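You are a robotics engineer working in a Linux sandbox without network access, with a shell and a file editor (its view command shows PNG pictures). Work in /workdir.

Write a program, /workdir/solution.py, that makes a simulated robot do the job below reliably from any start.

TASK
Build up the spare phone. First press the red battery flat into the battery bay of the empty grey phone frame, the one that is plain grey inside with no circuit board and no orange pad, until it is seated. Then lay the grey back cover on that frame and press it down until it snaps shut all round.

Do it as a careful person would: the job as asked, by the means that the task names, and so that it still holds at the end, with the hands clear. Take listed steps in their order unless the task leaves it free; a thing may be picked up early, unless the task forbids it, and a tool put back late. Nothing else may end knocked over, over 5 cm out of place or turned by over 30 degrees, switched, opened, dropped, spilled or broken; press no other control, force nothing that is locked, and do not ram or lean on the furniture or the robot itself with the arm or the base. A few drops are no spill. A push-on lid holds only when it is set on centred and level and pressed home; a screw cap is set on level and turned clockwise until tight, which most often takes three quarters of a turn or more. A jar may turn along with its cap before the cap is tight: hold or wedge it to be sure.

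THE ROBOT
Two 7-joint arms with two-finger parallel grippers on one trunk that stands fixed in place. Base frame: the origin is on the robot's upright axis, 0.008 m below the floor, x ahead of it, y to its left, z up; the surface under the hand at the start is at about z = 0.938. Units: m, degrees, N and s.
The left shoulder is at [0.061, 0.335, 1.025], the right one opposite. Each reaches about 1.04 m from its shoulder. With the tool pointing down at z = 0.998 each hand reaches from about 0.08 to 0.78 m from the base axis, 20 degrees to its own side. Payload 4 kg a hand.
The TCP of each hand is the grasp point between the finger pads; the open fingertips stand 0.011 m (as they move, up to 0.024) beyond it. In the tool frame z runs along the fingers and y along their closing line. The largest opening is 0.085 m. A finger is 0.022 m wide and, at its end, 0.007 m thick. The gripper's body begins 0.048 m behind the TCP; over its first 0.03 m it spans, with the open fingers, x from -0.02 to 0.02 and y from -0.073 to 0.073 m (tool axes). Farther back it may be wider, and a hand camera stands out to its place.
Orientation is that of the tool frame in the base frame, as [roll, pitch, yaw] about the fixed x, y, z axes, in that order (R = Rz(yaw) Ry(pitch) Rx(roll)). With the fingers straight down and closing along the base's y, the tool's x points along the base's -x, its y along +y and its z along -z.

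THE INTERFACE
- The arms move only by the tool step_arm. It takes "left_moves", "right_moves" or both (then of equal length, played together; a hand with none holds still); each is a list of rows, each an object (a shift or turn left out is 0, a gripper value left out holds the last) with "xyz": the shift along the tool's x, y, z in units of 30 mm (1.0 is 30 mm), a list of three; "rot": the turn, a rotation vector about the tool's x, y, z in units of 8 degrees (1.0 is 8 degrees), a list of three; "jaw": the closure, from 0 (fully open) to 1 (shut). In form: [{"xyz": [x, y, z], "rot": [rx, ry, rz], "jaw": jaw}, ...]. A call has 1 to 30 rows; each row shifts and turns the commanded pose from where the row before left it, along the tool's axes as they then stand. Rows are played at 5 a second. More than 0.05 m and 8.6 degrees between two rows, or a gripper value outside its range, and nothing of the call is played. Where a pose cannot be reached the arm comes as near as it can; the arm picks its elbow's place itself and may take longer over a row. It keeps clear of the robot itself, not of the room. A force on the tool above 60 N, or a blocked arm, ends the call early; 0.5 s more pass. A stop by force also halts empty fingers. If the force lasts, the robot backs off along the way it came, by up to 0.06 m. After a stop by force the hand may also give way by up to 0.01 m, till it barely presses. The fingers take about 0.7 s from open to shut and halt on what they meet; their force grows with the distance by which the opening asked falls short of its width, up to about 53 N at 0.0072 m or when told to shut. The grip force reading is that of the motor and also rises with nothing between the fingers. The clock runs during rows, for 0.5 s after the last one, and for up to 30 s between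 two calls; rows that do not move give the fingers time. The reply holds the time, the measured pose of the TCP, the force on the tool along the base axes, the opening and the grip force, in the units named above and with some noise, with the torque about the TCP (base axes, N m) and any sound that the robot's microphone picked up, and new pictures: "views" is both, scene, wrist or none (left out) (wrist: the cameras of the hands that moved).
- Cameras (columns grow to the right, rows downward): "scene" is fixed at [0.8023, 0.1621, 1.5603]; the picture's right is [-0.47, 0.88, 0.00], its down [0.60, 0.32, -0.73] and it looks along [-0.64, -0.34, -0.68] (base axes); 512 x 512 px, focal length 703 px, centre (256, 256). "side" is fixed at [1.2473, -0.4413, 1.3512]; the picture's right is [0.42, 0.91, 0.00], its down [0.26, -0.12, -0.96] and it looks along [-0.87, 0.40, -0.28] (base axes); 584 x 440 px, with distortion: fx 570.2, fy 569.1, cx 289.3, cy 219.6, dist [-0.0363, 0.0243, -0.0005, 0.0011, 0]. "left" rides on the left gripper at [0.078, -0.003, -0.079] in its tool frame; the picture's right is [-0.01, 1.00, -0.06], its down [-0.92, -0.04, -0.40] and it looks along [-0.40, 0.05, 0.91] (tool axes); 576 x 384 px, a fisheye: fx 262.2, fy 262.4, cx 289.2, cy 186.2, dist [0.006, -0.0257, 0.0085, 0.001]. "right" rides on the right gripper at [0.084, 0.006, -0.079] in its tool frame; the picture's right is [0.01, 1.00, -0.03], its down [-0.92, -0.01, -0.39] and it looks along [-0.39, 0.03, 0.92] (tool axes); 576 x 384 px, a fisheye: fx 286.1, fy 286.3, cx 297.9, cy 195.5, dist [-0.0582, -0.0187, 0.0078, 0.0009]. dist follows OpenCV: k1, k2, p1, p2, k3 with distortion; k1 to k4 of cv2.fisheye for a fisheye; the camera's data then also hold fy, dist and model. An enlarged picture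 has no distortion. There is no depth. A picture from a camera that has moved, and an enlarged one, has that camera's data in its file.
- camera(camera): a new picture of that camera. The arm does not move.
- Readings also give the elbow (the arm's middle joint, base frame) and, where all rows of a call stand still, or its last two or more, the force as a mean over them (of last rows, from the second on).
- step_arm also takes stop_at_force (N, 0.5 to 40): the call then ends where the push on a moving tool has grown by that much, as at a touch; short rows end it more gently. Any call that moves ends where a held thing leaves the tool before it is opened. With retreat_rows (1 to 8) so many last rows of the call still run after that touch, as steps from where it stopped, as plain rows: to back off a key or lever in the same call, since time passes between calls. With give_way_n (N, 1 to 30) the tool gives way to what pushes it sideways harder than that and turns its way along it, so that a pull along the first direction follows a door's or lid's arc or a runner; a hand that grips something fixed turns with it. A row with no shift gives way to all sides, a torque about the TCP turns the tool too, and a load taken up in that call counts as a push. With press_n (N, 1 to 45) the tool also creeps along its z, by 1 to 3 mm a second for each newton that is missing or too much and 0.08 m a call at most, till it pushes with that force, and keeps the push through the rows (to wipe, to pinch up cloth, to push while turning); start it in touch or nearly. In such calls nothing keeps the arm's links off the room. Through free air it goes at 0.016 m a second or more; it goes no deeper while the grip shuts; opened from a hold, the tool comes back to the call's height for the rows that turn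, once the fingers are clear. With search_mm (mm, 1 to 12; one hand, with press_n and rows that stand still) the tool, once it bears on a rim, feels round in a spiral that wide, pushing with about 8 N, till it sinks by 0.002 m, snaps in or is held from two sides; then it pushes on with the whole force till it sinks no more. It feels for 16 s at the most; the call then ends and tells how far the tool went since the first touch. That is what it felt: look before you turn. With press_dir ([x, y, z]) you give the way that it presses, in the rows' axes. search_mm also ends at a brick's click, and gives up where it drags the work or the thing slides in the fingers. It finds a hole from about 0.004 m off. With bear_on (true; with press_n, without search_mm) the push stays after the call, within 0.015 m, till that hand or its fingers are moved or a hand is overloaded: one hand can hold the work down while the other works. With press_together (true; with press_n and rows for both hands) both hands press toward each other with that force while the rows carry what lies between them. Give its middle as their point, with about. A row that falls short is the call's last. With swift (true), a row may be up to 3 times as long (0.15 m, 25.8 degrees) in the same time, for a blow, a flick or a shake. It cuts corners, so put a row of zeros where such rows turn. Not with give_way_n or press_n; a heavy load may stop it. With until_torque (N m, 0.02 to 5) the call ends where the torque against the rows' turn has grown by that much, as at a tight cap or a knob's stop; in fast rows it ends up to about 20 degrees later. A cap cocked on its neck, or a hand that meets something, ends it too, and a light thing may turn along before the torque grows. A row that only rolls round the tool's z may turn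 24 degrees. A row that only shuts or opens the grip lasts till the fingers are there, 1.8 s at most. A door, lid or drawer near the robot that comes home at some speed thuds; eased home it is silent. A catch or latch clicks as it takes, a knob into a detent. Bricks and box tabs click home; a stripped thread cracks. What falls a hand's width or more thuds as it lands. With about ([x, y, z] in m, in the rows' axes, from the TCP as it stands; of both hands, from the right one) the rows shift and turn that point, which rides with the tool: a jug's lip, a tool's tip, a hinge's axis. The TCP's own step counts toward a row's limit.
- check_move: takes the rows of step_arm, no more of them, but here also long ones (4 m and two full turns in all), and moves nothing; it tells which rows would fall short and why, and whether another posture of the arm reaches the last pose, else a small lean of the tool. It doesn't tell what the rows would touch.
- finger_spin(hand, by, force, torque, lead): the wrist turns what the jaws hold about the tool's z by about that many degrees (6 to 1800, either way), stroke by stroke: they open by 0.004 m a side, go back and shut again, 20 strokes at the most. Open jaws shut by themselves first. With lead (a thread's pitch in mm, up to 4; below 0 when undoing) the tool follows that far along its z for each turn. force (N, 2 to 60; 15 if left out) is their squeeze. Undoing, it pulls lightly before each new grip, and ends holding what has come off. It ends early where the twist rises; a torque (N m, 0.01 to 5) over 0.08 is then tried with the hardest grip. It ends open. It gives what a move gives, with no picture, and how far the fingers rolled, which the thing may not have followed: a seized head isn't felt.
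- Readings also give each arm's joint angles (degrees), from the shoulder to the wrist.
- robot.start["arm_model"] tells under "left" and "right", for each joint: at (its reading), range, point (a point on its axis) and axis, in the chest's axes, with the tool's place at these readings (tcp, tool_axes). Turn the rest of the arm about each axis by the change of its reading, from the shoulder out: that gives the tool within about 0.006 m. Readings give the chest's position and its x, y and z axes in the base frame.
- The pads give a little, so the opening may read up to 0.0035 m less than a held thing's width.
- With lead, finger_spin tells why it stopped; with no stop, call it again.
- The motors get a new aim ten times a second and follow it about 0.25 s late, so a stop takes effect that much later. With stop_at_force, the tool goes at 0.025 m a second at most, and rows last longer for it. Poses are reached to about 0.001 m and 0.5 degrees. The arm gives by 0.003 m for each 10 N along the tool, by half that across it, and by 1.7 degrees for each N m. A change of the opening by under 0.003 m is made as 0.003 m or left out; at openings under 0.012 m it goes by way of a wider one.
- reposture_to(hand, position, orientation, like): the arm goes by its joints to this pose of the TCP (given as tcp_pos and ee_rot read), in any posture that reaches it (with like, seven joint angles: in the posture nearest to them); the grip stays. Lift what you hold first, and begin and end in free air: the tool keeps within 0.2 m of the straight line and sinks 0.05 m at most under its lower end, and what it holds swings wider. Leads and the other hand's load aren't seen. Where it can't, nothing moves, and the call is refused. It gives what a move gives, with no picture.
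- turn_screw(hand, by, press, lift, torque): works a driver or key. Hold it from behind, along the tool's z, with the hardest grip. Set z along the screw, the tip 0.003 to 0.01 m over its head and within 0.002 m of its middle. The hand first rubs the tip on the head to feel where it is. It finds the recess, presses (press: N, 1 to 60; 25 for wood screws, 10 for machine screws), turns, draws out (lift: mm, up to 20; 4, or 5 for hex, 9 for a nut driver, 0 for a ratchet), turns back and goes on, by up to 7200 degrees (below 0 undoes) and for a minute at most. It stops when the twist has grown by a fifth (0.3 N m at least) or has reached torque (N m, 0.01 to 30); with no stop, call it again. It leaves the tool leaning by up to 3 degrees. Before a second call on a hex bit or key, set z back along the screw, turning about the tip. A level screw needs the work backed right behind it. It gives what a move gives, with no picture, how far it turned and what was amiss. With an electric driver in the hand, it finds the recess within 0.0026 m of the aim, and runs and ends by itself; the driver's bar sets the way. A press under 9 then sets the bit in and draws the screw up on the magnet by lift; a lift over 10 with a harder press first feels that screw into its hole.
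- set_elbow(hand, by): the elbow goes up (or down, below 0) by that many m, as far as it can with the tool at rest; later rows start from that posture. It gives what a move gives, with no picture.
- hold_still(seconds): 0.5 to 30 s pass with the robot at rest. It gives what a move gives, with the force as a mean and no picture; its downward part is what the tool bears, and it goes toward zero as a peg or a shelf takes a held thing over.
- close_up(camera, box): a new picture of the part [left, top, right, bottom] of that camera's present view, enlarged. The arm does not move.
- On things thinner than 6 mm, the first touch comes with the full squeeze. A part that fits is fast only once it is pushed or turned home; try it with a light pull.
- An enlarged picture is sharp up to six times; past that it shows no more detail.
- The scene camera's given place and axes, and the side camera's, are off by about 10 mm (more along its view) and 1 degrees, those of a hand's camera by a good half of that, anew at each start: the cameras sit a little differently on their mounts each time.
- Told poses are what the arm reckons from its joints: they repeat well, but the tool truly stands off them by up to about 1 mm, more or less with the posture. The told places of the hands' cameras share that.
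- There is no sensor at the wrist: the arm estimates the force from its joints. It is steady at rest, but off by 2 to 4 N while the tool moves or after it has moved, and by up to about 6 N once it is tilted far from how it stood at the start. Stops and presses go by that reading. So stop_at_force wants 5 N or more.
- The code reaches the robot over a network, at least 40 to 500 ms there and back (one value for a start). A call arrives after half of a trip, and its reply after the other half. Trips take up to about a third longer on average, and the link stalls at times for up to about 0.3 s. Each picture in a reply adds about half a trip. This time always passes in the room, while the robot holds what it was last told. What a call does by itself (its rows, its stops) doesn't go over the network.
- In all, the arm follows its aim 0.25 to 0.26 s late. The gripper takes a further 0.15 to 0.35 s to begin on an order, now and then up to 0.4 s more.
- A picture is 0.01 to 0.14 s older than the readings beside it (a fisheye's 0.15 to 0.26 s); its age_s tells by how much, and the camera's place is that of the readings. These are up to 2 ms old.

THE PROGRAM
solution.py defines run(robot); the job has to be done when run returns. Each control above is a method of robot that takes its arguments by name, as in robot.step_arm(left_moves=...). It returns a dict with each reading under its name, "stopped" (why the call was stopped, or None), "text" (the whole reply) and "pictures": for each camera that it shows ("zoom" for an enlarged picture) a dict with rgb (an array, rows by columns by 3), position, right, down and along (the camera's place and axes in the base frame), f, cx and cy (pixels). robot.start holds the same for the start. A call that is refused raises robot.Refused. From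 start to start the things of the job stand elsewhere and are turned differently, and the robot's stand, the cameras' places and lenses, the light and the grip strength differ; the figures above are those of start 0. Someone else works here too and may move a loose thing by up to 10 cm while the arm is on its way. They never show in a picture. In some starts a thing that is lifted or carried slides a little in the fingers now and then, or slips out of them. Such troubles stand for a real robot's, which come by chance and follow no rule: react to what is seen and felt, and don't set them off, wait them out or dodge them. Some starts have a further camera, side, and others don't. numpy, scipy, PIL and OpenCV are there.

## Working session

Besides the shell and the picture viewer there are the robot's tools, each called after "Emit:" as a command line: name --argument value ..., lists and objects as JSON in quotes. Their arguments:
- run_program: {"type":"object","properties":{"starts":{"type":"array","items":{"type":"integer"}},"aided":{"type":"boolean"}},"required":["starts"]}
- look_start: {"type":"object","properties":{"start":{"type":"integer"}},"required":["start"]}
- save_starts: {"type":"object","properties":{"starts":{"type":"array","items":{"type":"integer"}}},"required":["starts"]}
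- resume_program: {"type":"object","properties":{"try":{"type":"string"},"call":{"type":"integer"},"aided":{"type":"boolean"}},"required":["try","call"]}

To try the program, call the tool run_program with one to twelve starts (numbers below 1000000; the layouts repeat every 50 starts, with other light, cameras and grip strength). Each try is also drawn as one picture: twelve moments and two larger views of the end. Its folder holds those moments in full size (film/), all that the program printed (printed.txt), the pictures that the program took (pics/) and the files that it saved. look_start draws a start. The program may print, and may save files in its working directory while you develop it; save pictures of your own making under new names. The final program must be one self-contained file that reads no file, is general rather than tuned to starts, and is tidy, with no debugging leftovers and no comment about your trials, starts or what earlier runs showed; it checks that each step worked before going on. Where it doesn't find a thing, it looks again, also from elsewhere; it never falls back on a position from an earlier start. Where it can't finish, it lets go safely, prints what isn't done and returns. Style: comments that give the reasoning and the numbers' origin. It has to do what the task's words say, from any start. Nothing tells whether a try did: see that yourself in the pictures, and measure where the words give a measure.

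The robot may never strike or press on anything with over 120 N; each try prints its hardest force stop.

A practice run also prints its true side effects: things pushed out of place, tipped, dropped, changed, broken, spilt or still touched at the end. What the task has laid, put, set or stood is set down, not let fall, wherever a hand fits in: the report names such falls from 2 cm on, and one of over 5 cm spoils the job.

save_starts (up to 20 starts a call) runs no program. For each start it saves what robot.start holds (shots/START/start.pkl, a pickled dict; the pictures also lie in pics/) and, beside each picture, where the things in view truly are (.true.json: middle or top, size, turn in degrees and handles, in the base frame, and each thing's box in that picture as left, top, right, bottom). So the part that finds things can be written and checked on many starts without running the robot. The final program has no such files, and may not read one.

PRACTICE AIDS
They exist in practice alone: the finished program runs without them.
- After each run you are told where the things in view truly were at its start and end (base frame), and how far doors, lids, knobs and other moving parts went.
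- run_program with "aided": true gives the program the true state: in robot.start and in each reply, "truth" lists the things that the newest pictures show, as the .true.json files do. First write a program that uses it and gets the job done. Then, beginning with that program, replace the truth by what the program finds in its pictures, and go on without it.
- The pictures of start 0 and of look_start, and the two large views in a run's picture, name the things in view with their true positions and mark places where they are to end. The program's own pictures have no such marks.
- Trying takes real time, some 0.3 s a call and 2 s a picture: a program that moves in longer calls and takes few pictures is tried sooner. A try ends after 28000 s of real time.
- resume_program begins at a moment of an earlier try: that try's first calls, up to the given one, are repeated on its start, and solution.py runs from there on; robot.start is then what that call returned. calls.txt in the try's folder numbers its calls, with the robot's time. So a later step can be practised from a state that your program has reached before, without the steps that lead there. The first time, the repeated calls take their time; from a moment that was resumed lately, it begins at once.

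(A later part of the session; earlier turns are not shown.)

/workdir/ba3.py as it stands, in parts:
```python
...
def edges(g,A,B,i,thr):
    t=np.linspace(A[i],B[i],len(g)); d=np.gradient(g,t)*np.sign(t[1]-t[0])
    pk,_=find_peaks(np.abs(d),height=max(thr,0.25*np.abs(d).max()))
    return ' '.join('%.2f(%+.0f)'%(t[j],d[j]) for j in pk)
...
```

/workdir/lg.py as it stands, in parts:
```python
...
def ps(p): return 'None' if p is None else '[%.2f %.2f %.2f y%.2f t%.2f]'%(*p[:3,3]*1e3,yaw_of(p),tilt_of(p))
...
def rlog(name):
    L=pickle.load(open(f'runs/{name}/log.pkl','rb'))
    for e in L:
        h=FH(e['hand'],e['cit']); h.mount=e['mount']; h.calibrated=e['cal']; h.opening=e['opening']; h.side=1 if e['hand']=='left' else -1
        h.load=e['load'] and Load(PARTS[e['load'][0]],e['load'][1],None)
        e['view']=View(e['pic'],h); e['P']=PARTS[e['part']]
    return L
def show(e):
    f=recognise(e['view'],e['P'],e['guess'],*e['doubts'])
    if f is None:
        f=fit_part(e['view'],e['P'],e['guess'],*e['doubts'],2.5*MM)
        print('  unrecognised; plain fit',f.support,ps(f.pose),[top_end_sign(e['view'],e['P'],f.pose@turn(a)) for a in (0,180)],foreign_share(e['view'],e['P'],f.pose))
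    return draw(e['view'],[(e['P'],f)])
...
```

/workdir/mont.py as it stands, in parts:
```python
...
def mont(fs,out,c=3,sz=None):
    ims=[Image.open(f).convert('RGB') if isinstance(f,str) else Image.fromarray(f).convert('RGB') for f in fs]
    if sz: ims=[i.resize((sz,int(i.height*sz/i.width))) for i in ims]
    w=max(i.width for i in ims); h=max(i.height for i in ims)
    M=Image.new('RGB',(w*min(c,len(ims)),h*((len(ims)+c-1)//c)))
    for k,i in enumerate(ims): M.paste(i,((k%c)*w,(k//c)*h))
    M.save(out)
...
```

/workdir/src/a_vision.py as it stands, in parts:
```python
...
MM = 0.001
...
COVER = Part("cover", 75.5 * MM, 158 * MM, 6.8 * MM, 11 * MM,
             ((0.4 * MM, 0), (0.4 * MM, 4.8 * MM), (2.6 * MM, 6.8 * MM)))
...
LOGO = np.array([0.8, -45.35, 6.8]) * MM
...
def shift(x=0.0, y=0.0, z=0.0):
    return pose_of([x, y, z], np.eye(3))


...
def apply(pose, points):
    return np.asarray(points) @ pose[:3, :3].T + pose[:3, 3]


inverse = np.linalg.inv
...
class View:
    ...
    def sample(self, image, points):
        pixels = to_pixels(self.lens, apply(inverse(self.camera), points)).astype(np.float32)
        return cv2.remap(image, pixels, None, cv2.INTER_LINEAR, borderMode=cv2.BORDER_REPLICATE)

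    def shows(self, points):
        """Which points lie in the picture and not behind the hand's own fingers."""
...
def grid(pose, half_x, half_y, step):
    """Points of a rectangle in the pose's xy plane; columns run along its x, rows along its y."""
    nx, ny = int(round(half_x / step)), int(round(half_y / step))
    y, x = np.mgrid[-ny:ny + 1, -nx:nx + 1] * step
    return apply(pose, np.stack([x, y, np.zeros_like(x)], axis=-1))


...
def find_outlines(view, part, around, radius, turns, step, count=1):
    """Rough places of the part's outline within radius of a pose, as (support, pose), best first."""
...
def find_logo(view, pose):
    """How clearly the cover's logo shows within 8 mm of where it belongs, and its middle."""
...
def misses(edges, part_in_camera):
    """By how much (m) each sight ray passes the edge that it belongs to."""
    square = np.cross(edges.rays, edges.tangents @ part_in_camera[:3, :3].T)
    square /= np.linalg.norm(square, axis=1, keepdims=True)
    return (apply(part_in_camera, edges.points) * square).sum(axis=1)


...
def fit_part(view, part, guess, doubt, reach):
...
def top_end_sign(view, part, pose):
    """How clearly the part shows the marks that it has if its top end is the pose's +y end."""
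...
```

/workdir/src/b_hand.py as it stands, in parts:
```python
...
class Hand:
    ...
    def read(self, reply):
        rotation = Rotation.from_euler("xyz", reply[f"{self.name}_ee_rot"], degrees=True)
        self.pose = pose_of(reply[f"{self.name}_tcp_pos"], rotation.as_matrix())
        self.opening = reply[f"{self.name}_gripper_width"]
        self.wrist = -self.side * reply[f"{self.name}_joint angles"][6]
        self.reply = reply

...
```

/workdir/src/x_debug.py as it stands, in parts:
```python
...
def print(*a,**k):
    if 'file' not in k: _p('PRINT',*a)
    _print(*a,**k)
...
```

Emit:
run_program --starts '[7,8,14]'

```text
start 7: the program ran to its end; ended at 514 s after 342 calls; force stops 0; side effects: none; picture: runs/022_start7/film.png
truly, at the start (base frame, m): spare phone frame middle [0.408, -0.032, 0.935], turned -54.0 degrees; red phone battery middle [0.448, 0.095, 0.934], turned 93.0 degrees; scrap shield can middle [0.602, 0.101, 0.941], turned 127.0 degrees; scrap shield can middle [0.604, 0.082, 0.941], turned -113.0 degrees; steel scrap dish middle [0.608, 0.092, 0.942], turned 127.0 degrees; scrap shield can middle [0.619, 0.094, 0.941], turned 7.0 degrees; grey back cover middle [0.481, -0.228, 0.936], turned -171.0 degrees; corroded green board middle [0.642, 0.226, 0.934], turned 172.0 degrees; cleaner start button middle [0.727, 0.195, 1.006], slid to -0.0 (shut 0.0, open 0.003); hot plate dial middle [0.737, 0.022, 0.99], turned to 0.0 degrees (shut 0.0, open 90.0); battery bracket middle [0.633, -0.126, 0.939], turned to 0.0 degrees (shut 0.0, open 95.0); black back cover middle [0.658, -0.374, 0.936], turned -171.0 degrees; black phone under repair middle [0.656, -0.132, 0.936], turned 136.0 degrees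; customer phone middle [0.658, -0.374, 0.935], turned -171.0 degrees; alcohol dispenser dish middle [0.637, -0.512, 1.018], slid to -0.0 (shut 0.0, open 0.005); green phone battery middle [0.669, -0.118, 0.936], turned 136.0 degrees
truly, at the end (base frame, m): spare phone frame middle [0.474, -0.041, 0.935], turned -53.0 degrees; alcohol dispenser dish middle [0.637, -0.512, 1.018], slid to -0.0 (shut 0.0, open 0.005); alcohol dispenser middle [0.637, -0.512, 0.971], turned 97.0 degrees; black back cover middle [0.658, -0.374, 0.936], turned -171.0 degrees; customer phone middle [0.658, -0.374, 0.935], turned -171.0 degrees; soldering iron lead middle [0.686, 0.666, 0.937]; corroded green board middle [0.642, 0.226, 0.934], turned 172.0 degrees; blue opening pick middle [0.802, -0.45, 0.942], turned 109.0 degrees; cleaner start button middle [0.727, 0.195, 1.006], slid to -0.0 (shut 0.0, open 0.003); phone middle frame middle [0.783, -0.356, 0.945], turned -178.0 degrees; curing lamp button middle [0.829, 0.355, 1.002], slid to -0.0 (shut 0.0, open 0.003)
truly, parts that move: cleaner start button slides from 0 (shut) to 3 (open) mm: -0 at the start, -0 to -0 on the way, -0 at the end; hot plate dial turns from 0 (shut) to 90 (open) degrees: 0 at the start, 0 to 0 on the way, 0 at the end; battery bracket turns from 0 (shut) to 95 (open) degrees: 0 at the start, 0 to 0 on the way, 0 at the end; alcohol dispenser dish slides from 0 (shut) to 5 (open) mm: -0 at the start, -0 to -0 on the way, -0 at the end; cleaner lid turns from 0 (shut) to 100 (open) degrees: -0 at the start, -0 to -0 on the way, -0 at the end; curing lamp button slides from 0 (shut) to 3 (open) mm: -0 at the start, -0 to -0 on the way, -0 at the end; bracket screw turns from 0 (shut) to 720 (open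) degrees: 0 at the start, 0 to 0 on the way, 0 at the end; phone power key slides from 0 (shut) to 1 (open) mm: -0 at the start, -0 to -0 on the way, -0 at the end
Looking again: the battery slipped out of the fingers.
Looking again: the battery slipped out of the fingers.
Looking again: the battery slipped out of the fingers.
Looking again: the battery slipped out of the fingers.
Looking again: the battery slipped out of the fingers.
The battery is pressed home.
Looking again: the cover slipped out of the fingers.
Looking again: the cover slipped out of the fingers.
Looking again: the cover is no longer where it was.
Looking again: the cover is no longer where it was.
Looking again: the cover is no longer where it was.
Looking again: the cover is no longer where it was.
Looking again: the cover is no longer where it was.
Looking again: the cover is no longer where it was.
Looking again: the cover is no longer where it was.
Not done: the cover is not pressed home.

start 8: the program ran to its end; ended at 701 s after 479 calls; force stops 0; side effects: none; picture: runs/022_start8/film.png
truly, at the start (base frame, m): spare phone frame middle [0.553, -0.053, 0.934], turned -26.0 degrees; red phone battery middle [0.486, 0.086, 0.933], turned 77.0 degrees; scrap shield can middle [0.638, 0.082, 0.939], turned -145.0 degrees; scrap shield can middle [0.646, 0.099, 0.939], turned 95.0 degrees; steel scrap dish middle [0.647, 0.088, 0.94], turned 95.0 degrees; scrap shield can middle [0.657, 0.084, 0.939], turned -25.0 degrees; corroded green board middle [0.692, 0.197, 0.932], turned 162.0 degrees; grey back cover middle [0.477, -0.243, 0.934], turned -168.0 degrees; cleaner start button middle [0.773, 0.152, 1.004], slid to -0.0 (shut 0.0, open 0.003);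 hot plate dial middle [0.764, -0.02, 0.989], turned to 0.0 degrees (shut 0.0, open 90.0); battery bracket middle [0.647, -0.143, 0.938], turned to 0.0 degrees (shut 0.0, open 95.0); black phone under repair middle [0.667, -0.154, 0.934], turned 123.0 degrees; green phone battery middle [0.684, -0.143, 0.935], turned 123.0 degrees; ultrasonic cleaner middle [0.864, 0.181, 0.977], turned -97.0 degrees
truly, at the end (base frame, m): spare phone frame middle [0.483, -0.042, 0.934], turned -29.0 degrees; alcohol dispenser dish middle [0.617, -0.561, 1.016], slid to -0.0 (shut 0.0, open 0.005); alcohol dispenser middle [0.617, -0.561, 0.97], turned 112.0 degrees; phone power key middle [0.605, -0.41, 0.934], slid to -0.0 (shut 0.0, open 0.001); black back cover middle [0.643, -0.392, 0.935], turned 178.0 degrees; customer phone middle [0.643, -0.392, 0.934], turned 178.0 degrees; blue opening pick middle [0.776, -0.497, 0.941], turned 103.0 degrees; phone middle frame middle [0.768, -0.402, 0.943], turned 176.0 degrees; small green antenna board middle [0.787, -0.335, 0.945], turned 176.0 degrees
truly, parts that move: cleaner start button slides from 0 (shut) to 3 (open) mm: -0 at the start, -0 to -0 on the way, -0 at the end; hot plate dial turns from 0 (shut) to 90 (open) degrees: 0 at the start, 0 to 0 on the way, 0 at the end; battery bracket turns from 0 (shut) to 95 (open) degrees: 0 at the start, 0 to 0 on the way, 0 at the end; phone power key slides from 0 (shut) to 1 (open) mm: -0 at the start, -0 to -0 on the way, -0 at the end; bracket screw turns from 0 (shut) to 720 (open) degrees: 0 at the start, 0 to 0 on the way, 0 at the end; cleaner lid turns from 0 (shut) to 100 (open) degrees: -0 at the start, -0 to -0 on the way, -0 at the end; alcohol dispenser dish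 slides from 0 (shut) to 5 (open) mm: -0 at the start, -0 to -0 on the way, -0 at the end
Looking again: the battery slipped out of the fingers.
Looking again: the battery had to be pushed to a better place.
Looking again: the battery slipped out of the fingers.
Looking again: the battery slipped out of the fingers.
Looking again: the battery slipped out of the fingers.
Looking again: the battery slipped out of the fingers.
Looking again: the battery slipped out of the fingers.
Looking again: the battery had to be pushed to a better place.
The battery is pressed home.
Looking again: the cover slipped out of the fingers.
Looking again: the cover slipped out of the fingers.
Looking again: the cover is hemmed in.
Looking again: the cover is hemmed in.
Looking again: the cover is hemmed in.
Looking again: the cover slipped out of the fingers.
Looking again: the cover is no longer where it was.
Looking again: the cover is no longer where it was.
Looking again: the cover slipped out of the fingers.
Looking again: the cover slipped out of the fingers.
Looking again: the cover is no longer where it was.
Looking again: the cover slipped out of the fingers.
The cover is pressed home.

start 14: the program ran to its end; ended at 696 s after 423 calls; force stops 0; side effects: none; picture: runs/022_start14/film.png
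truly, at the start (base frame, m): spare phone frame middle [0.349, -0.016, 0.939], turned -161.0 degrees; grey back cover middle [0.444, -0.216, 0.94], turned 168.0 degrees; red phone battery middle [0.414, 0.113, 0.938], turned 75.0 degrees; battery bracket middle [0.615, -0.129, 0.943], turned to 0.0 degrees (shut 0.0, open 95.0); scrap shield can middle [0.572, 0.09, 0.944], turned 170.0 degrees; black phone under repair middle [0.634, -0.116, 0.94], turned -175.0 degrees; steel scrap dish middle [0.583, 0.088, 0.946], turned 50.0 degrees; black back cover middle [0.633, -0.352, 0.94], turned 171.0 degrees; green phone battery middle [0.632, -0.096, 0.94], turned -175.0 degrees; scrap shield can middle [0.59, 0.097, 0.944], turned 50.0 degrees; scrap shield can middle [0.587, 0.078, 0.944], turned -70.0 degrees; customer phone middle [0.633, -0.352, 0.939], turned 171.0 degrees; corroded green board middle [0.603, 0.247, 0.937], turned 166.0 degrees; alcohol dispenser dish middle [0.628, -0.492, 1.022], slid to -0.0 (shut 0.0, open 0.005); cleaner start button middle [0.69, 0.209, 1.009], slid to -0.0 (shut 0.0, open 0.003); alcohol dispenser middle [0.628, -0.492, 0.975], turned 90.0 degrees
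truly, at the end (base frame, m): spare phone frame middle [0.425, -0.041, 0.939], turned -166.0 degrees; alcohol dispenser dish middle [0.628, -0.492, 1.022], slid to -0.0 (shut 0.0, open 0.005); alcohol dispenser middle [0.628, -0.492, 0.975], turned 90.0 degrees; black back cover middle [0.633, -0.352, 0.94], turned 171.0 degrees; customer phone middle [0.633, -0.352, 0.939], turned 171.0 degrees; corroded green board middle [0.603, 0.247, 0.937], turned 166.0 degrees; soldering iron lead middle [0.639, 0.679, 0.94]; curing lamp button middle [0.789, 0.371, 1.005], slid to -0.0 (shut 0.0, open 0.003); cleaner start button middle [0.69, 0.209, 1.009], slid to -0.0 (shut 0.0, open 0.003); blue opening pick middle [0.779, -0.435, 0.946], turned 111.0 degrees; phone middle frame middle [0.758, -0.341, 0.948], turned -176.0 degrees; battery charger middle [0.808, 0.545, 0.946], turned -89.0 degrees; cleaner lid middle [0.802, 0.25, 1.032], turned to -0.0 degrees (shut 0.0, open 100.0)
truly, parts that move: battery bracket turns from 0 (shut) to 95 (open) degrees: 0 at the start, 0 to 0 on the way, 0 at the end; alcohol dispenser dish slides from 0 (shut) to 5 (open) mm: -0 at the start, -0 to -0 on the way, -0 at the end; cleaner start button slides from 0 (shut) to 3 (open) mm: -0 at the start, -0 to -0 on the way, -0 at the end; hot plate dial turns from 0 (shut) to 90 (open) degrees: 0 at the start, 0 to 0 on the way, 0 at the end; cleaner lid turns from 0 (shut) to 100 (open) degrees: -0 at the start, -0 to -0 on the way, -0 at the end; curing lamp button slides from 0 (shut) to 3 (open) mm: -0 at the start, -0 to -0 on the way, -0 at the end; bracket screw turns from 0 (shut) to 720 (open) degrees: 0 at the start, 0 to 0 on the way, 0 at the end; phone power key slides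 from 0 (shut) to 1 (open) mm: -0 at the start, -0 to -0 on the way, -0 at the end
Looking again: the battery slipped out of the fingers.
Looking again: the battery slipped out of the fingers.
Looking again: the battery slipped out of the fingers.
Looking again: the battery slipped out of the fingers.
Looking again: the battery slipped out of the fingers.
Looking again: the battery had to be pushed to a better place.
Looking again: the battery had to be pushed to a better place.
The battery is pressed home.
Looking again: the cover slipped out of the fingers.
Looking again: the cover slipped out of the fingers.
Looking again: the cover slipped out of the fingers.
Looking again: the cover slipped out of the fingers.
Looking again: the cover slipped out of the fingers.
Looking again: the cover slipped out of the fingers.
Looking again: the frame is no longer where it was.
Looking again: the frame is no longer where it was.
Looking again: the frame is no longer where it was.
Looking again: the cover slipped out of the fingers.
Looking again: the cover is hemmed in.
Looking again: the cover had to be pushed to a better place.
The cover is pressed home.
```

```bash
cd /workdir && n=$(grep -n "DROP cover" runs/022_start7/dbg.txt | tail -1 | cut -d: -f1); sed -n "$n,+32p" runs/022_start7/dbg.txt | cut -c1-150
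```

```text
 326.8 DROP cover 9.3 -2.7 3.3
 326.8 > carry  [477.16 -50.68 932.54 y-49.49 t0.11]
 331.7    #184 step_arm  [0.4769, -0.0509, 0.9736] [1.2, -0.7, -0.9] 0.0723 [41.0, 29.6, 12.0, 80.9, -6.4, 70.4, 12.0] ['stopped in row 14 (right hand
 331.7 PRINT Looking again: the cover slipped out of the fingers.
 331.7 > release 
 337.0    not recognised: log 41
 337.0 sight  right cover [476.85 -50.88 959.01 y-49.70 t0.22] -> None
 337.0 sight  right cover [474.35 -48.38 937.80 y129.00 t0.00] -> Fit(0.96 [476.54 -49.62 938.32 y-51.32 t4.73])
 337.0 > call_up  (right 90) frame
 340.5    not recognised: log 43
 340.5 sight  right cover [476.54 -49.62 938.32 y-51.32 t4.73] -> None
 340.5    not recognised: log 44
 340.5 sight  right cover [474.04 -47.12 937.80 y129.00 t0.00] -> None
 340.5    not recognised: log 45
 340.5 sight  right cover [519.04 -12.12 937.80 y129.00 t0.00] -> None
 340.5    not recognised: log 46
 340.5 sight  right cover [456.54 -104.62 927.20 y39.00 t0.00] -> None
 340.5    not recognised: log 47
 340.5 sight  right cover [411.54 -52.12 927.20 y42.00 t0.00] -> None
 340.5    not recognised: log 48
 340.5 sight  right cover [364.04 -82.12 937.80 y96.00 t0.00] -> None
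 340.5    not recognised: log 49
 340.5 sight  right cover [549.04 -72.12 937.80 y42.00 t0.00] -> None
 340.5 PRINT Looking again: the cover is no longer where it was.
 340.5 > survey 
 354.1    not recognised: log 50
 354.1 sight  left frame [481.11 -55.77 932.80 y129.00 t0.00] -> None
 354.1    not recognised: log 51
 354.1 sight  left frame [263.61 84.23 932.80 y90.00 t0.00] -> None
 354.1    not recognised: log 52
 354.1 sight  left frame [263.61 129.23 932.80 y90.00 t0.00] -> None
 354.1    not recognised: log 53
 354.1 sight  left frame [261.11 -3.27 932.80 y90.00 t0.00] -> None
```

```bash
cd /workdir && grep -E "DROP|PRINT|room|shove|sweep|touch|not recog|rests|Fit\(0\.[5-8]" runs/022_start8/dbg.txt | cut -c1-150 | sed -n '3,200p'
```

```text
  50.1 touch 7.01
  58.6 room [13 12 12 12 12 12 12 12 12 12 12 16 22 22 22 22 22 22 22 22 22]
  66.5 touch 0.40
  71.0 DROP battery 74.3 5.8 -2.3
  76.8 PRINT Looking again: the battery slipped out of the fingers.
  85.2 room [5 5 6 6 6 6 6 6 6 6 7 7 7 7 7 7 7 7 8 8 8]
  85.2 > shove battery [538.37 -89.88 931.00 y-31.31 t0.00] rel [73.55 -14.20 0.08 y-2.31 t0.19]
 101.0    shoved to [-0.40 35.55 24.70 y90.21 t0.22]
 102.6 PRINT Looking again: the battery had to be pushed to a better place.
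 108.1 room [ 9  9  9 10 10 10 10 10 10 10 10 10 11 11 11 11 22 22 22 22 22]
 115.8 touch 0.40
 120.4 DROP battery -21.3 -3.9 -4.5
 124.4 PRINT Looking again: the battery slipped out of the fingers.
 130.9 sight  right frame [481.06 -41.88 931.06 y-29.02 t0.16] -> Fit(0.70 [480.68 -41.79 931.18 y-28.98 t0.01])
 130.9 rests_in_seat  battery -> False
 140.7 touch 2.18
 145.2 DROP battery 61.0 19.9 3.9
 146.6 PRINT Looking again: the battery slipped out of the fingers.
 153.3 sight  right frame [480.68 -41.79 931.18 y-28.98 t0.01] -> Fit(0.67 [481.10 -41.80 931.11 y-29.07 t0.09])
 153.3 rests_in_seat  battery -> False
 163.1 touch 4.38
 167.7 DROP battery -49.8 19.7 0.8
 171.6 PRINT Looking again: the battery slipped out of the fingers.
 176.2 sight  right battery [437.10 -17.82 945.41 y-28.20 t0.14] -> Fit(0.86 [438.14 -17.96 934.51 y-28.78 t4.13])
 177.9 sight  right battery [438.14 -17.96 934.51 y-28.78 t4.13] -> Fit(0.86 [438.31 -17.77 934.62 y-28.80 t4.13])
 177.9 sight  right frame [481.10 -41.80 931.11 y-29.07 t0.09] -> Fit(0.67 [481.02 -41.85 930.96 y-29.01 t0.15])
 177.9 rests_in_seat  battery -> False
 180.0 sight  right battery [438.31 -17.77 934.62 y-28.80 t4.13] -> Fit(0.86 [438.38 -18.03 934.53 y-28.81 t4.07])
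 187.5 touch 2.88
 192.2 DROP battery 7.2 -5.8 0.3
 195.8 PRINT Looking again: the battery slipped out of the fingers.
 201.9 sight  right frame [481.02 -41.85 930.96 y-29.01 t0.15] -> Fit(0.70 [480.98 -42.01 931.00 y-28.98 t0.10])
 201.9 rests_in_seat  battery -> False
 211.7 touch 1.68
 219.8 PRINT Looking again: the battery slipped out of the fingers.
 224.9    not recognised: log 36
 230.7 room [6 6 6 6 6 6 6 6 6 6 6 6 6 6 6 6 6 6 6 6 6]
 230.7 > shove battery [540.87 -80.69 931.00 y-29.18 t0.00] rel [72.37 -4.69 0.23 y0.02 t0.14]
 246.0    shoved to [-0.01 25.30 24.80 y89.88 t0.32]
 247.7 PRINT Looking again: the battery had to be pushed to a better place.
 253.1 room [ 6  6  6  6  6  6  6  6  6  6  6  6  6  6  6  6 22 22 22 22 22]
 260.9 touch 0.40
 287.3 rests_in_seat  battery -> True
 317.6 PRINT The battery is pressed home.
 323.7 room [ 9 10 15 22 22 22 22 22 22 22 22 22 22 22 22 22 22 22 22 22 22]
 331.0 touch 0.25
 335.7 DROP cover -78.0 7.6 -0.8
 339.4 PRINT Looking again: the cover slipped out of the fingers.
 344.7 sight  right cover [444.70 -112.05 958.21 y-94.90 t0.20] -> Fit(0.88 [453.72 -139.20 934.52 y-112.61 t4.03])
 349.3 rests_in_seat  cover -> False
 358.6 touch 3.45
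 363.2 DROP cover -26.6 -10.7 -7.0
 365.9 PRINT Looking again: the cover slipped out of the fingers.
 370.9 sight  right cover [453.24 -43.38 945.74 y-40.80 t0.51] -> Fit(0.89 [452.32 -61.10 936.82 y-53.59 t0.15])
 375.5 sight  right cover [445.76 -63.52 927.98 y-52.72 t2.47] -> Fit(0.85 [443.78 -63.94 924.72 y-52.54 t3.36])
 375.5 rests_in_seat  cover -> False
 377.6 sight  right cover [443.78 -63.94 924.72 y-52.54 t3.36] -> Fit(0.84 [446.52 -63.11 928.94 y-52.97 t2.30])
 377.6 room [0 0 0 0 0 0 0 0 0 0 0 0 0 0 0 0 0 0 0 0 0]
 377.6 > shove cover [446.52 -63.11 928.94 y-52.97 t2.30] rel [-19.22 -36.43 -2.50 y-24.08 t2.12]
 377.6 PRINT Looking again: the cover is hemmed in.
 386.3    not recognised: log 58
 386.3    not recognised: log 59
 386.3    not recognised: log 60
 386.3    not recognised: log 61
 386.3    not recognised: log 62
 386.3    not recognised: log 63
 386.3    not recognised: log 64
 386.3    not recognised: log 65
 386.3    not recognised: log 66
 386.3    not recognised: log 67
 400.5 sight  right cover [452.47 -61.75 936.20 y-53.50 t0.74] -> Fit(0.82 [446.48 -63.19 929.24 y-52.81 t2.13])
 400.5 rests_in_seat  cover -> False
 402.6 room [0 0 0 0 0 0 0 0 0 0 0 0 0 0 0 0 0 0 0 0 0]
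 402.6 > shove cover [443.08 -64.13 924.34 y-52.54 t3.39] rel [-21.73 -38.97 -7.11 y-23.66 t3.22]
 402.6 PRINT Looking again: the cover is hemmed in.
 411.3    not recognised: log 71
 411.3    not recognised: log 72
 411.3    not recognised: log 73
 411.3    not recognised: log 74
 411.3    not recognised: log 75
 411.3    not recognised: log 76
 411.3    not recognised: log 77
 411.3    not recognised: log 78
 411.3    not recognised: log 79
 411.3    not recognised: log 80
 425.4 sight  right cover [452.53 -61.97 936.19 y-53.52 t0.78] -> Fit(0.82 [447.21 -62.88 930.23 y-52.83 t1.96])
 425.4 rests_in_seat  cover -> False
 427.4 room [0 0 0 0 0 0 0 0 0 0 0 0 0 0 0 0 0 0 0 0 0]
 427.4 > shove cover [443.11 -64.36 924.46 y-52.53 t3.38] rel [-21.60 -39.15 -6.99 y-23.64 t3.21]
 427.4 PRINT Looking again: the cover is hemmed in.
 436.2    not recognised: log 84
 436.2    not recognised: log 85
 436.2    not recognised: log 86
 436.2    not recognised: log 87
 436.2    not recognised: log 88
 436.2    not recognised: log 89
 436.2    not recognised: log 90
 436.2    not recognised: log 91
 436.2    not recognised: log 92
 436.2    not recognised: log 93
 450.2 sight  right cover [452.49 -61.93 935.87 y-53.53 t0.71] -> Fit(0.89 [451.78 -61.73 936.61 y-53.49 t0.36])
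 450.2 rests_in_seat  cover -> False
 460.6 touch 5.45
 465.2 DROP cover -57.6 -6.9 -8.9
 469.7 PRINT Looking again: the cover slipped out of the fingers.
 474.4 sight  right cover [427.32 -19.02 958.41 y-37.80 t0.10] -> Fit(0.86 [428.91 -17.10 934.81 y-35.82 t4.33])
 476.5    not recognised: log 98
 476.5    not recognised: log 99
 476.5    not recognised: log 100
 476.5    not recognised: log 101
 476.5    not recognised: log 102
 476.5 PRINT Looking again: the cover is no longer where it was.
 490.2    not recognised: log 103
 490.2    not recognised: log 104
 490.2    not recognised: log 105
 490.2    not recognised: log 106
 490.2    not recognised: log 107
 490.2    not recognised: log 108
 490.2    not recognised: log 109
 490.2    not recognised: log 110
 490.2    not recognised: log 111
 490.2    not recognised: log 112
 504.1    not recognised: log 114
 504.1    not recognised: log 115
 504.1    not recognised: log 116
 504.1    not recognised: log 117
 504.1    not recognised: log 118
 504.1 PRINT Looking again: the cover is no longer where it was.
 516.9    not recognised: log 119
 516.9    not recognised: log 120
 516.9    not recognised: log 121
 516.9    not recognised: log 122
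 516.9    not recognised: log 123
 516.9    not recognised: log 124
 516.9    not recognised: log 125
 516.9    not recognised: log 126
 516.9    not recognised: log 127
 516.9    not recognised: log 128
 530.8 sight  right cover [429.37 -19.21 939.38 y-35.36 t3.86] -> Fit(0.73 [428.55 -17.95 934.46 y-35.85 t4.35])
 530.8 rests_in_seat  cover -> False
 532.9 sight  right cover [428.55 -17.95 934.46 y-35.85 t4.35] -> Fit(0.77 [429.27 -17.02 934.53 y-35.83 t1.86])
 532.9 room [ 9 11 13 15 16 18 20 22 22 22 22 22 22 22 22 22 22 22 22 22 22]
 540.8 touch 4.65
 545.2 DROP cover -20.8 14.2 2.5
 548.7 PRINT Looking again: the cover slipped out of the fingers.
 554.8 rests_in_seat  cover -> False
 564.0 touch 4.85
 569.8 DROP cover 2.3 -8.9 1.7
 573.3 PRINT Looking again: the cover slipped out of the fingers.
 577.9    not recognised: log 135
 577.9    not recognised: log 136
 577.9    not recognised: log 137
 577.9    not recognised: log 138
 577.9    not recognised: log 139
 577.9    not recognised: log 140
 577.9    not recognised: log 141
 577.9 PRINT Looking again: the cover is no longer where it was.
 591.1    not recognised: log 142
 591.1    not recognised: log 143
 591.1    not recognised: log 144
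 591.1    not recognised: log 145
 591.1    not recognised: log 146
 591.1    not recognised: log 147
 591.1    not recognised: log 148
 591.1    not recognised: log 149
 591.1    not recognised: log 150
 591.1    not recognised: log 151
 604.3 sight  right cover [466.03 -36.91 935.56 y-22.92 t5.26] -> Fit(0.86 [466.90 -36.43 936.56 y-22.66 t0.65])
 604.3 rests_in_seat  cover -> False
 606.5 sight  right cover [466.90 -36.43 936.56 y-22.66 t0.65] -> Fit(0.85 [466.92 -36.51 936.38 y-22.65 t0.35])
 614.9 touch 5.05
 620.7 DROP cover -0.7 1.1 -1.5
 624.0 PRINT Looking again: the cover slipped out of the fingers.
 630.1 rests_in_seat  cover -> False
 639.8 touch 0.55
 673.0 rests_in_seat  cover -> True
 694.7 PRINT The cover is pressed home.
```

```bash
cd /workdir && cat > lg2.py <<'E'
exec(open('lg.py').read().split("if __name__")[0])
ims=[]
for a in sys.argv[1:]:
    if '_' in a: L=rlog(a)
    else: print(a,end=' '); ims.append(show(L[int(a)]))
mont(ims,'/tmp/m.png')
E
python3 lg.py 022_start8 | sed -n '54,59p'; python3 lg2.py 022_start7 41 43 022_start8 55 57 98 135
```

```text
53 350.8 right cover ((10, 10, 4, 2, 2, 5),) [451.62 -139.25 931.00 y-112.68 t0.00] [453.63 -139.53 934.08 y-112.93 t4.43]
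54 370.9 right cover ((10, 10, 4, 2, 2, 5),) [453.24 -43.38 931.00 y-40.80 t0.00] [452.32 -61.10 936.82 y-53.59 t0.15]
55 373.4 right cover ((10, 10, 4, 2, 2, 5),) [452.32 -61.10 931.00 y-53.59 t0.00] [445.76 -63.52 927.98 y-52.72 t2.47]
56 375.5 right cover ((10, 10, 4, 2, 2, 5),) [445.76 -63.52 931.00 y-52.72 t0.00] [443.78 -63.94 924.72 y-52.54 t3.36]
57 377.6 right cover ((10, 10, 4, 2, 2, 5),) [443.78 -63.94 931.00 y-52.54 t0.00] [446.52 -63.11 928.94 y-52.97 t2.30]
58 386.3 left frame ((10, 10, 10, 2, 2, 5),) [451.40 -49.30 951.85 y126.00 t0.00] None
41   unrecognised; plain fit 0.7480916030534351 [476.60 -49.33 936.81 y-51.66 t1.12] [np.float64(3.972141444683075), np.float64(0.0)] 0.00011625203441060219
43   unrecognised; plain fit 0.7596899224806202 [476.45 -49.30 937.00 y-51.69 t1.10] [np.float64(4.122713506221771), np.float64(0.0)] 0.00011625203441060219
55 57 98   unrecognised; plain fit 0.7412587412587412 [429.39 -17.13 934.32 y-35.86 t1.42] [np.float64(0.0), np.float64(0.0)] 0.00011625203441060219
135   unrecognised; plain fit 0.7211538461538461 [477.98 -45.51 932.40 y-29.31 t1.00] [np.float64(0.0), np.float64(0.0)] 0.0427807486631016
```

View /tmp/m.png

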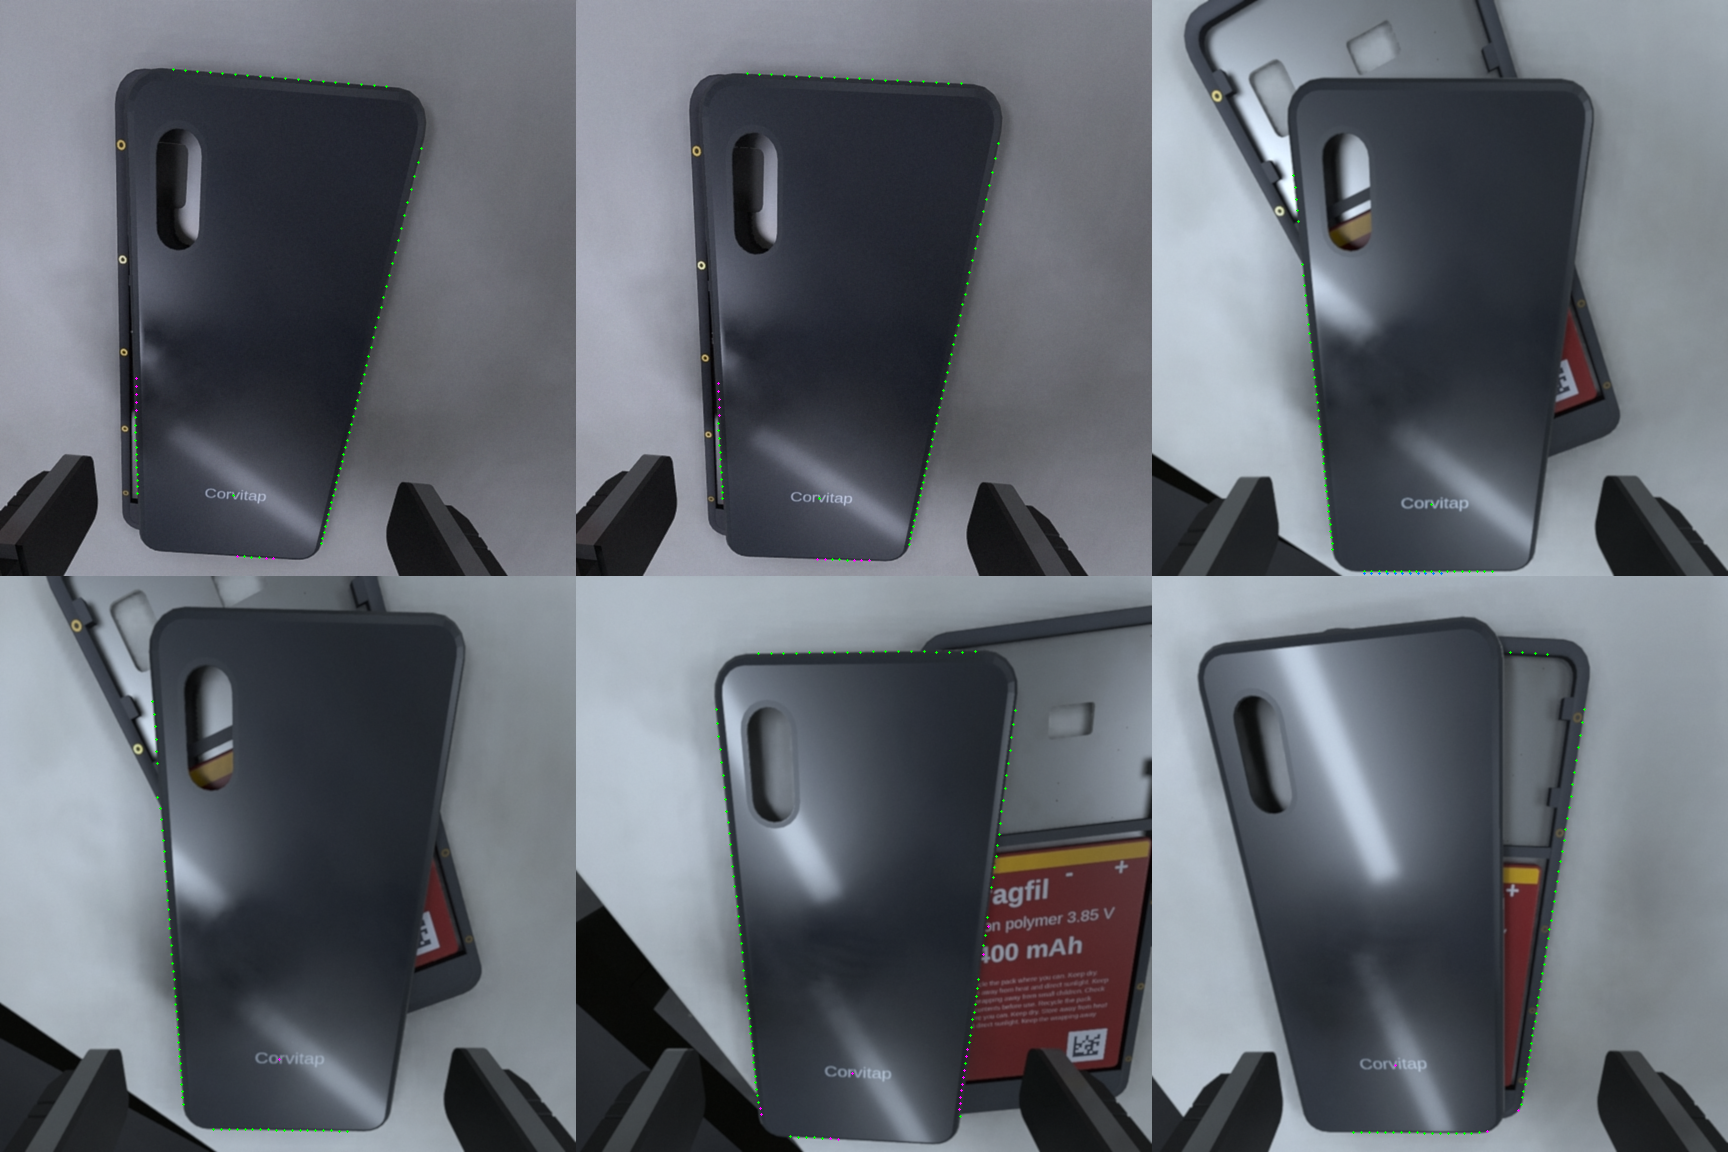

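```bash
cd /workdir && cat > /tmp/a.py <<'E'
exec(open('lg.py').read().split("if __name")[0])
for n,I in (('022_start7',(43,)),('022_start8',(55,98,135))):
  L=rlog(n)
  for i in I:
        e=L[i]; v=e['view']; d=e['doubts'][0]
        print(i,e['t'],ps(e['pose']),ps(e['guess']))
        for z in (0,2.8,5.6):
            s,rough=find_outlines(v,COVER,e['guess']@shift(z=z*MM),18*MM,np.arange(-9,10,1.5),1.5*MM)[0]
            c,m=find_logo(v,rough)
            r2=rough@shift(*(apply(inverse(rough),m)-LOGO))
            for tag,g in ((' ',rough),('L',r2)):
              for r in (2.5,5):
                f=fit_part(v,COVER,g,d,r*MM); good=np.abs(misses(f.edges,inverse(v.camera)@f.pose))*f.edges.weights<0.3e-3
                print('   %.1f %.2f %.1f'%(z,s,c),tag,ps(g),r,'%.2f'%f.support,ps(f.pose),np.bincount(f.edges.sides[good]),f.edges.expected, '%.1f'%top_end_sign(v,COVER,f.pose))
E
python3 /tmp/a.py
```

```text
43 340.5 None [476.54 -49.62 932.50 y-51.32 t0.00]
   0.0 0.59 3.8   [478.41 -51.96 932.50 y-54.32 t0.00] 2.5 0.50 [478.28 -49.52 934.80 y-53.44 t3.15] [ 7 19  1 18 10] 110 3.6
   0.0 0.59 3.8   [478.41 -51.96 932.50 y-54.32 t0.00] 5 0.84 [477.13 -49.15 935.80 y-52.21 t0.72] [15 45  3 18 20] 120 4.1
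   0.0 0.59 3.8 L [474.50 -52.68 932.50 y-54.32 t0.00] 2.5 0.66 [475.99 -49.86 936.20 y-52.03 t0.43] [13 45  3  0 20] 122 4.1
   0.0 0.59 3.8 L [474.50 -52.68 932.50 y-54.32 t0.00] 5 0.62 [477.59 -47.33 940.31 y-51.82 t1.72] [17 45  5  3 20] 146 3.9
   2.8 0.76 4.1   [475.60 -48.45 935.30 y-49.82 t0.00] 2.5 0.56 [475.85 -49.13 937.63 y-50.33 t3.57] [17 20 18 15 10] 143 4.1
   2.8 0.76 4.1   [475.60 -48.45 935.30 y-49.82 t0.00] 5 0.66 [478.63 -46.16 942.40 y-51.36 t4.36] [16 45 15  0 20] 146 3.8
   2.8 0.76 4.1 L [473.86 -48.48 935.30 y-49.82 t0.00] 2.5 0.64 [475.55 -48.90 938.51 y-50.12 t3.72] [13 22 18 17 20] 141 4.1
   2.8 0.76 4.1 L [473.86 -48.48 935.30 y-49.82 t0.00] 5 0.63 [478.76 -46.01 942.52 y-51.38 t4.35] [13 44 15  0 20] 146 3.7
   5.6 0.81 4.0   [475.83 -46.34 938.10 y-52.82 t0.00] 2.5 0.57 [474.65 -46.54 941.33 y-53.46 t2.93] [43  8  4 10 10] 131 0.0
   5.6 0.81 4.0   [475.83 -46.34 938.10 y-52.82 t0.00] 5 0.62 [477.95 -46.56 942.00 y-51.43 t3.04] [17 45  8  0 20] 146 3.8
   5.6 0.81 4.0 L [477.14 -49.06 938.10 y-52.82 t0.00] 2.5 0.69 [478.33 -46.71 940.19 y-52.27 t1.30] [32 45  4  0 20] 146 3.8
   5.6 0.81 4.0 L [477.14 -49.06 938.10 y-52.82 t0.00] 5 0.62 [482.05 -42.29 944.57 y-52.42 t2.42] [42 43  6] 146 3.5
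55 373.4 [445.76 -63.52 927.98 y-52.72 t2.47] [452.32 -61.10 931.00 y-53.59 t0.00]
   0.0 0.53 2.9   [453.53 -60.21 931.00 y-52.09 t0.00] 2.5 0.82 [452.10 -61.09 934.95 y-52.95 t1.65] [42 27 18 11 20] 144 3.3
   0.0 0.53 2.9   [453.53 -60.21 931.00 y-52.09 t0.00] 5 0.75 [451.83 -61.92 936.67 y-53.49 t0.40] [42 27 18  9 10] 142 3.3
   0.0 0.53 2.9 L [447.00 -62.60 931.00 y-52.09 t0.00] 2.5 0.83 [448.65 -63.18 933.33 y-53.40 t0.25] [42 19 18  0 20] 119 3.2
   0.0 0.53 2.9 L [447.00 -62.60 931.00 y-52.09 t0.00] 5 0.70 [451.75 -61.97 936.64 y-53.48 t0.44] [42 28 18  0 10] 141 3.3
   2.8 0.71 3.1   [451.11 -61.99 933.80 y-52.09 t0.00] 2.5 0.83 [452.12 -61.08 934.96 y-52.95 t1.65] [42 27 18 12 20] 144 3.3
   2.8 0.71 3.1   [451.11 -61.99 933.80 y-52.09 t0.00] 5 0.80 [451.90 -61.87 936.70 y-53.49 t0.36] [42 27 18 18 10] 143 3.3
   2.8 0.71 3.1 L [448.87 -61.17 933.80 y-52.09 t0.00] 2.5 0.79 [452.02 -61.15 934.92 y-52.96 t1.61] [42 28 18  5 20] 143 3.3
   2.8 0.71 3.1 L [448.87 -61.17 933.80 y-52.09 t0.00] 5 0.75 [451.83 -61.92 936.67 y-53.49 t0.40] [42 27 18  9 10] 142 3.3
   5.6 0.74 3.3   [452.32 -61.10 936.60 y-52.09 t0.00] 2.5 0.81 [451.91 -61.86 936.70 y-53.49 t0.36] [42 28 18 18 10] 143 3.3
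   5.6 0.74 3.3   [452.32 -61.10 936.60 y-52.09 t0.00] 5 0.80 [451.91 -61.86 936.70 y-53.49 t0.36] [42 27 18 18 10] 143 3.3
   5.6 0.74 3.3 L [450.53 -59.47 936.60 y-52.09 t0.00] 2.5 0.79 [452.09 -61.11 934.97 y-52.96 t1.62] [42 26 18  8 20] 145 3.3
   5.6 0.74 3.3 L [450.53 -59.47 936.60 y-52.09 t0.00] 5 0.80 [451.90 -61.86 936.70 y-53.49 t0.36] [42 27 18 18 10] 143 3.3
98 476.5 None [428.91 -17.10 931.00 y-35.82 t0.00]
   0.0 0.64 2.1   [429.78 -15.89 931.00 y-34.32 t0.00] 2.5 0.61 [428.08 -17.39 931.63 y-35.30 t2.96] [43 20  7  3 10] 136 2.3
   0.0 0.64 2.1   [429.78 -15.89 931.00 y-34.32 t0.00] 5 0.68 [428.54 -17.73 934.32 y-35.89 t4.01] [42 28 13  0 10] 136 2.2
   0.0 0.64 2.1 L [424.01 -16.19 931.00 y-34.32 t0.00] 2.5 0.51 [427.37 -16.35 933.15 y-38.33 t1.93] [ 5  8 16  5 20] 106 2.2
   0.0 0.64 2.1 L [424.01 -16.19 931.00 y-34.32 t0.00] 5 0.65 [427.76 -17.55 931.77 y-35.27 t4.53] [43 20 13  0 10] 133 2.1
   2.8 0.73 2.2   [429.78 -15.89 933.80 y-34.32 t0.00] 2.5 0.71 [429.34 -17.16 934.36 y-35.85 t1.56] [42 30  5 15 10] 143 0.0
   2.8 0.73 2.2   [429.78 -15.89 933.80 y-34.32 t0.00] 5 0.68 [428.50 -17.74 934.33 y-35.90 t4.25] [42 25 16  0 10] 136 2.2
   2.8 0.73 2.2 L [425.36 -14.31 933.80 y-34.32 t0.00] 2.5 0.56 [427.46 -15.82 934.03 y-38.12 t2.14] [ 5  8 16 11 20] 107 2.2
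   2.8 0.73 2.2 L [425.36 -14.31 933.80 y-34.32 t0.00] 5 0.66 [427.80 -17.51 931.84 y-35.27 t4.63] [43 21 14  0 10] 133 2.1
   5.6 0.71 2.1   [429.78 -15.89 936.60 y-34.32 t0.00] 2.5 0.71 [428.55 -17.66 934.37 y-35.89 t4.34] [42 25 18  3 10] 139 2.2
   5.6 0.71 2.1   [429.78 -15.89 936.60 y-34.32 t0.00] 5 0.68 [428.51 -17.72 934.34 y-35.90 t4.25] [42 25 16  0 10] 136 2.2
   5.6 0.71 2.1 L [426.66 -12.42 936.60 y-34.32 t0.00] 2.5 0.68 [427.39 -15.00 934.71 y-36.10 t4.11] [ 0 34 18 17 20] 131 2.2
   5.6 0.71 2.1 L [426.66 -12.42 936.60 y-34.32 t0.00] 5 0.68 [428.51 -17.72 934.35 y-35.90 t4.26] [42 25 16  0 10] 136 2.2
135 577.9 None [479.26 -48.66 931.00 y-27.20 t0.00]
   0.0 0.53 1.9   [465.99 -35.10 931.00 y-22.70 t0.00] 2.5 0.81 [465.94 -36.61 934.83 y-22.71 t2.99] [45 42  6 14 10] 144 0.0
   0.0 0.53 1.9   [465.99 -35.10 931.00 y-22.70 t0.00] 5 0.75 [465.68 -37.17 934.39 y-22.77 t2.38] [45 38  5  7 10] 140 0.0
   0.0 0.53 1.9 L [460.57 -37.58 931.00 y-22.70 t0.00] 2.5 0.62 [462.67 -38.33 930.87 y-26.05 t2.36] [ 3 17 18  0 20] 94 1.9
   0.0 0.53 1.9 L [460.57 -37.58 931.00 y-22.70 t0.00] 5 0.78 [465.28 -37.31 935.17 y-22.92 t5.05] [45 42 16  0 10] 144 0.0
   2.8 0.66 1.8   [467.32 -35.78 933.80 y-22.70 t0.00] 2.5 0.87 [465.94 -36.41 935.42 y-22.69 t4.35] [45 42 10 17 10] 143 0.0
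   2.8 0.66 1.8   [467.32 -35.78 933.80 y-22.70 t0.00] 5 0.87 [465.98 -36.30 935.79 y-22.69 t5.01] [45 28 12 17 10] 129 0.0
   2.8 0.66 1.8 L [461.75 -35.71 933.80 y-22.70 t0.00] 2.5 0.62 [464.02 -35.52 935.02 y-24.71 t3.51] [ 6 12 18 13 20] 112 1.8
   2.8 0.66 1.8 L [461.75 -35.71 933.80 y-22.70 t0.00] 5 0.87 [465.96 -36.31 935.76 y-22.69 t5.01] [45 31 12 17 10] 132 0.0
   5.6 0.76 1.8   [467.32 -35.78 936.60 y-22.70 t0.00] 2.5 0.93 [465.91 -36.34 935.82 y-22.74 t5.23] [45 39 18 18 10] 140 1.9
   5.6 0.76 1.8   [467.32 -35.78 936.60 y-22.70 t0.00] 5 0.89 [466.04 -36.28 935.98 y-22.74 t5.14] [45 17 15 18 10] 118 0.0
   5.6 0.76 1.8 L [463.03 -33.89 936.60 y-22.70 t0.00] 2.5 0.69 [463.33 -35.00 935.64 y-23.59 t4.54] [ 0 19 18 18 20] 109 1.9
   5.6 0.76 1.8 L [463.03 -33.89 936.60 y-22.70 t0.00] 5 0.90 [465.97 -36.29 935.89 y-22.73 t5.23] [45 29 15 18 10] 130 1.9
```

```bash
cd /workdir && cat > /tmp/b.py <<'E'
exec(open('lg.py').read().split("if __name")[0])
rows=[]
def logo2(view,pose):
    points = grid(pose @ shift(*LOGO), 20 * MM, 15 * MM, 0.25 * MM)
    grey = cv2.GaussianBlur(view.sample(view.rgb.mean(axis=2), points), (0, 0), 0.7)
    strokes = cv2.morphologyEx(grey, cv2.MORPH_TOPHAT, np.ones((1, 9))) * view.shows(points)
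    return grey,strokes
ims=[]
for n,I in (('022_start7',(43,)),('022_start8',(55,98,135)),('019_start4',(36,56))):
  L=rlog(n)
  for i in I:
        e=L[i]; v=e['view']
        s,rough=find_outlines(v,COVER,e['guess']@shift(z=4*MM),18*MM,np.arange(-9,10,1.5),1.5*MM)[0]
        g,s=logo2(v,rough)
        ims.append(np.hstack([np.clip(g*255,0,255),np.clip(s*1000,0,255)]))
im=np.vstack([np.hstack(ims[:2]),np.hstack(ims[2:4]),np.hstack(ims[4:])]).astype(np.uint8)
cv2.imwrite('/tmp/m.png',cv2.resize(im,None,fx=2,fy=2))
E
python3 /tmp/b.py; cat t21.py | head -30
```

```text
import os
exec(open('lg.py').read().split("if __name__")[0])
LOGO=np.array([0,-45.5,6.8])*MM
def find_logo(view, pose):
    points = grid(pose @ shift(*LOGO), 20 * MM, 15 * MM, 0.25 * MM)
    grey = cv2.GaussianBlur(view.sample(view.rgb.mean(axis=2), points), (0, 0), 0.7)
    strokes = cv2.morphologyEx(grey, cv2.MORPH_TOPHAT, np.ones((1, 9))) * view.shows(points)
    line = cv2.blur(strokes, (29, 15))
    alone = line - np.maximum(np.roll(line, 22, axis=0), np.roll(line, -22, axis=0))
    whole = np.min([np.roll(alone, third, axis=1) for third in (-27, 0, 27)], axis=0)[28:-28, 44:-44]
    row, column = np.add(np.unravel_index(whole.argmax(), whole.shape), (28, 44))
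    box = np.s_[row - 14:row + 15, max(column - 60,0):column + 61]
    ink = np.maximum(strokes[box] - whole.max(), 1e-9)
    return float(whole.max()), np.tensordot(ink, points[box]) / ink.sum(), grey
ims=[]
for name in sorted(os.path.basename(os.path.dirname(p)) for p in glob.glob('runs/0[12][0-9]*/log.pkl')):
    if name<'017': continue
    n=0
    for i,e in enumerate(rlog(name)):
        if e['part']!='cover' or e['pose'] is None: continue
        n+=1
        if e['load'] and n>4: continue
        c,p,g=find_logo(e['view'],e['pose']); c2=find_logo(e['view'],e['pose']@turn(180))[0]
        print(name,i,'held' if e['load'] else '    ',e['cal'],'%.3f %.3f'%(c,c2),apply(inverse(e['pose']),p)[:2]*1e3,'eye',(inverse(e['pose'])@e['view'].camera)[:3,3].round(2))
        ims.append(np.clip(g*255,0,255).astype(np.uint8))
ims=ims[:48]
cv2.imwrite('/tmp/m.png',np.vstack([np.hstack(ims[k:k+8]) for k in range(0,len(ims)-7,8)]))
```

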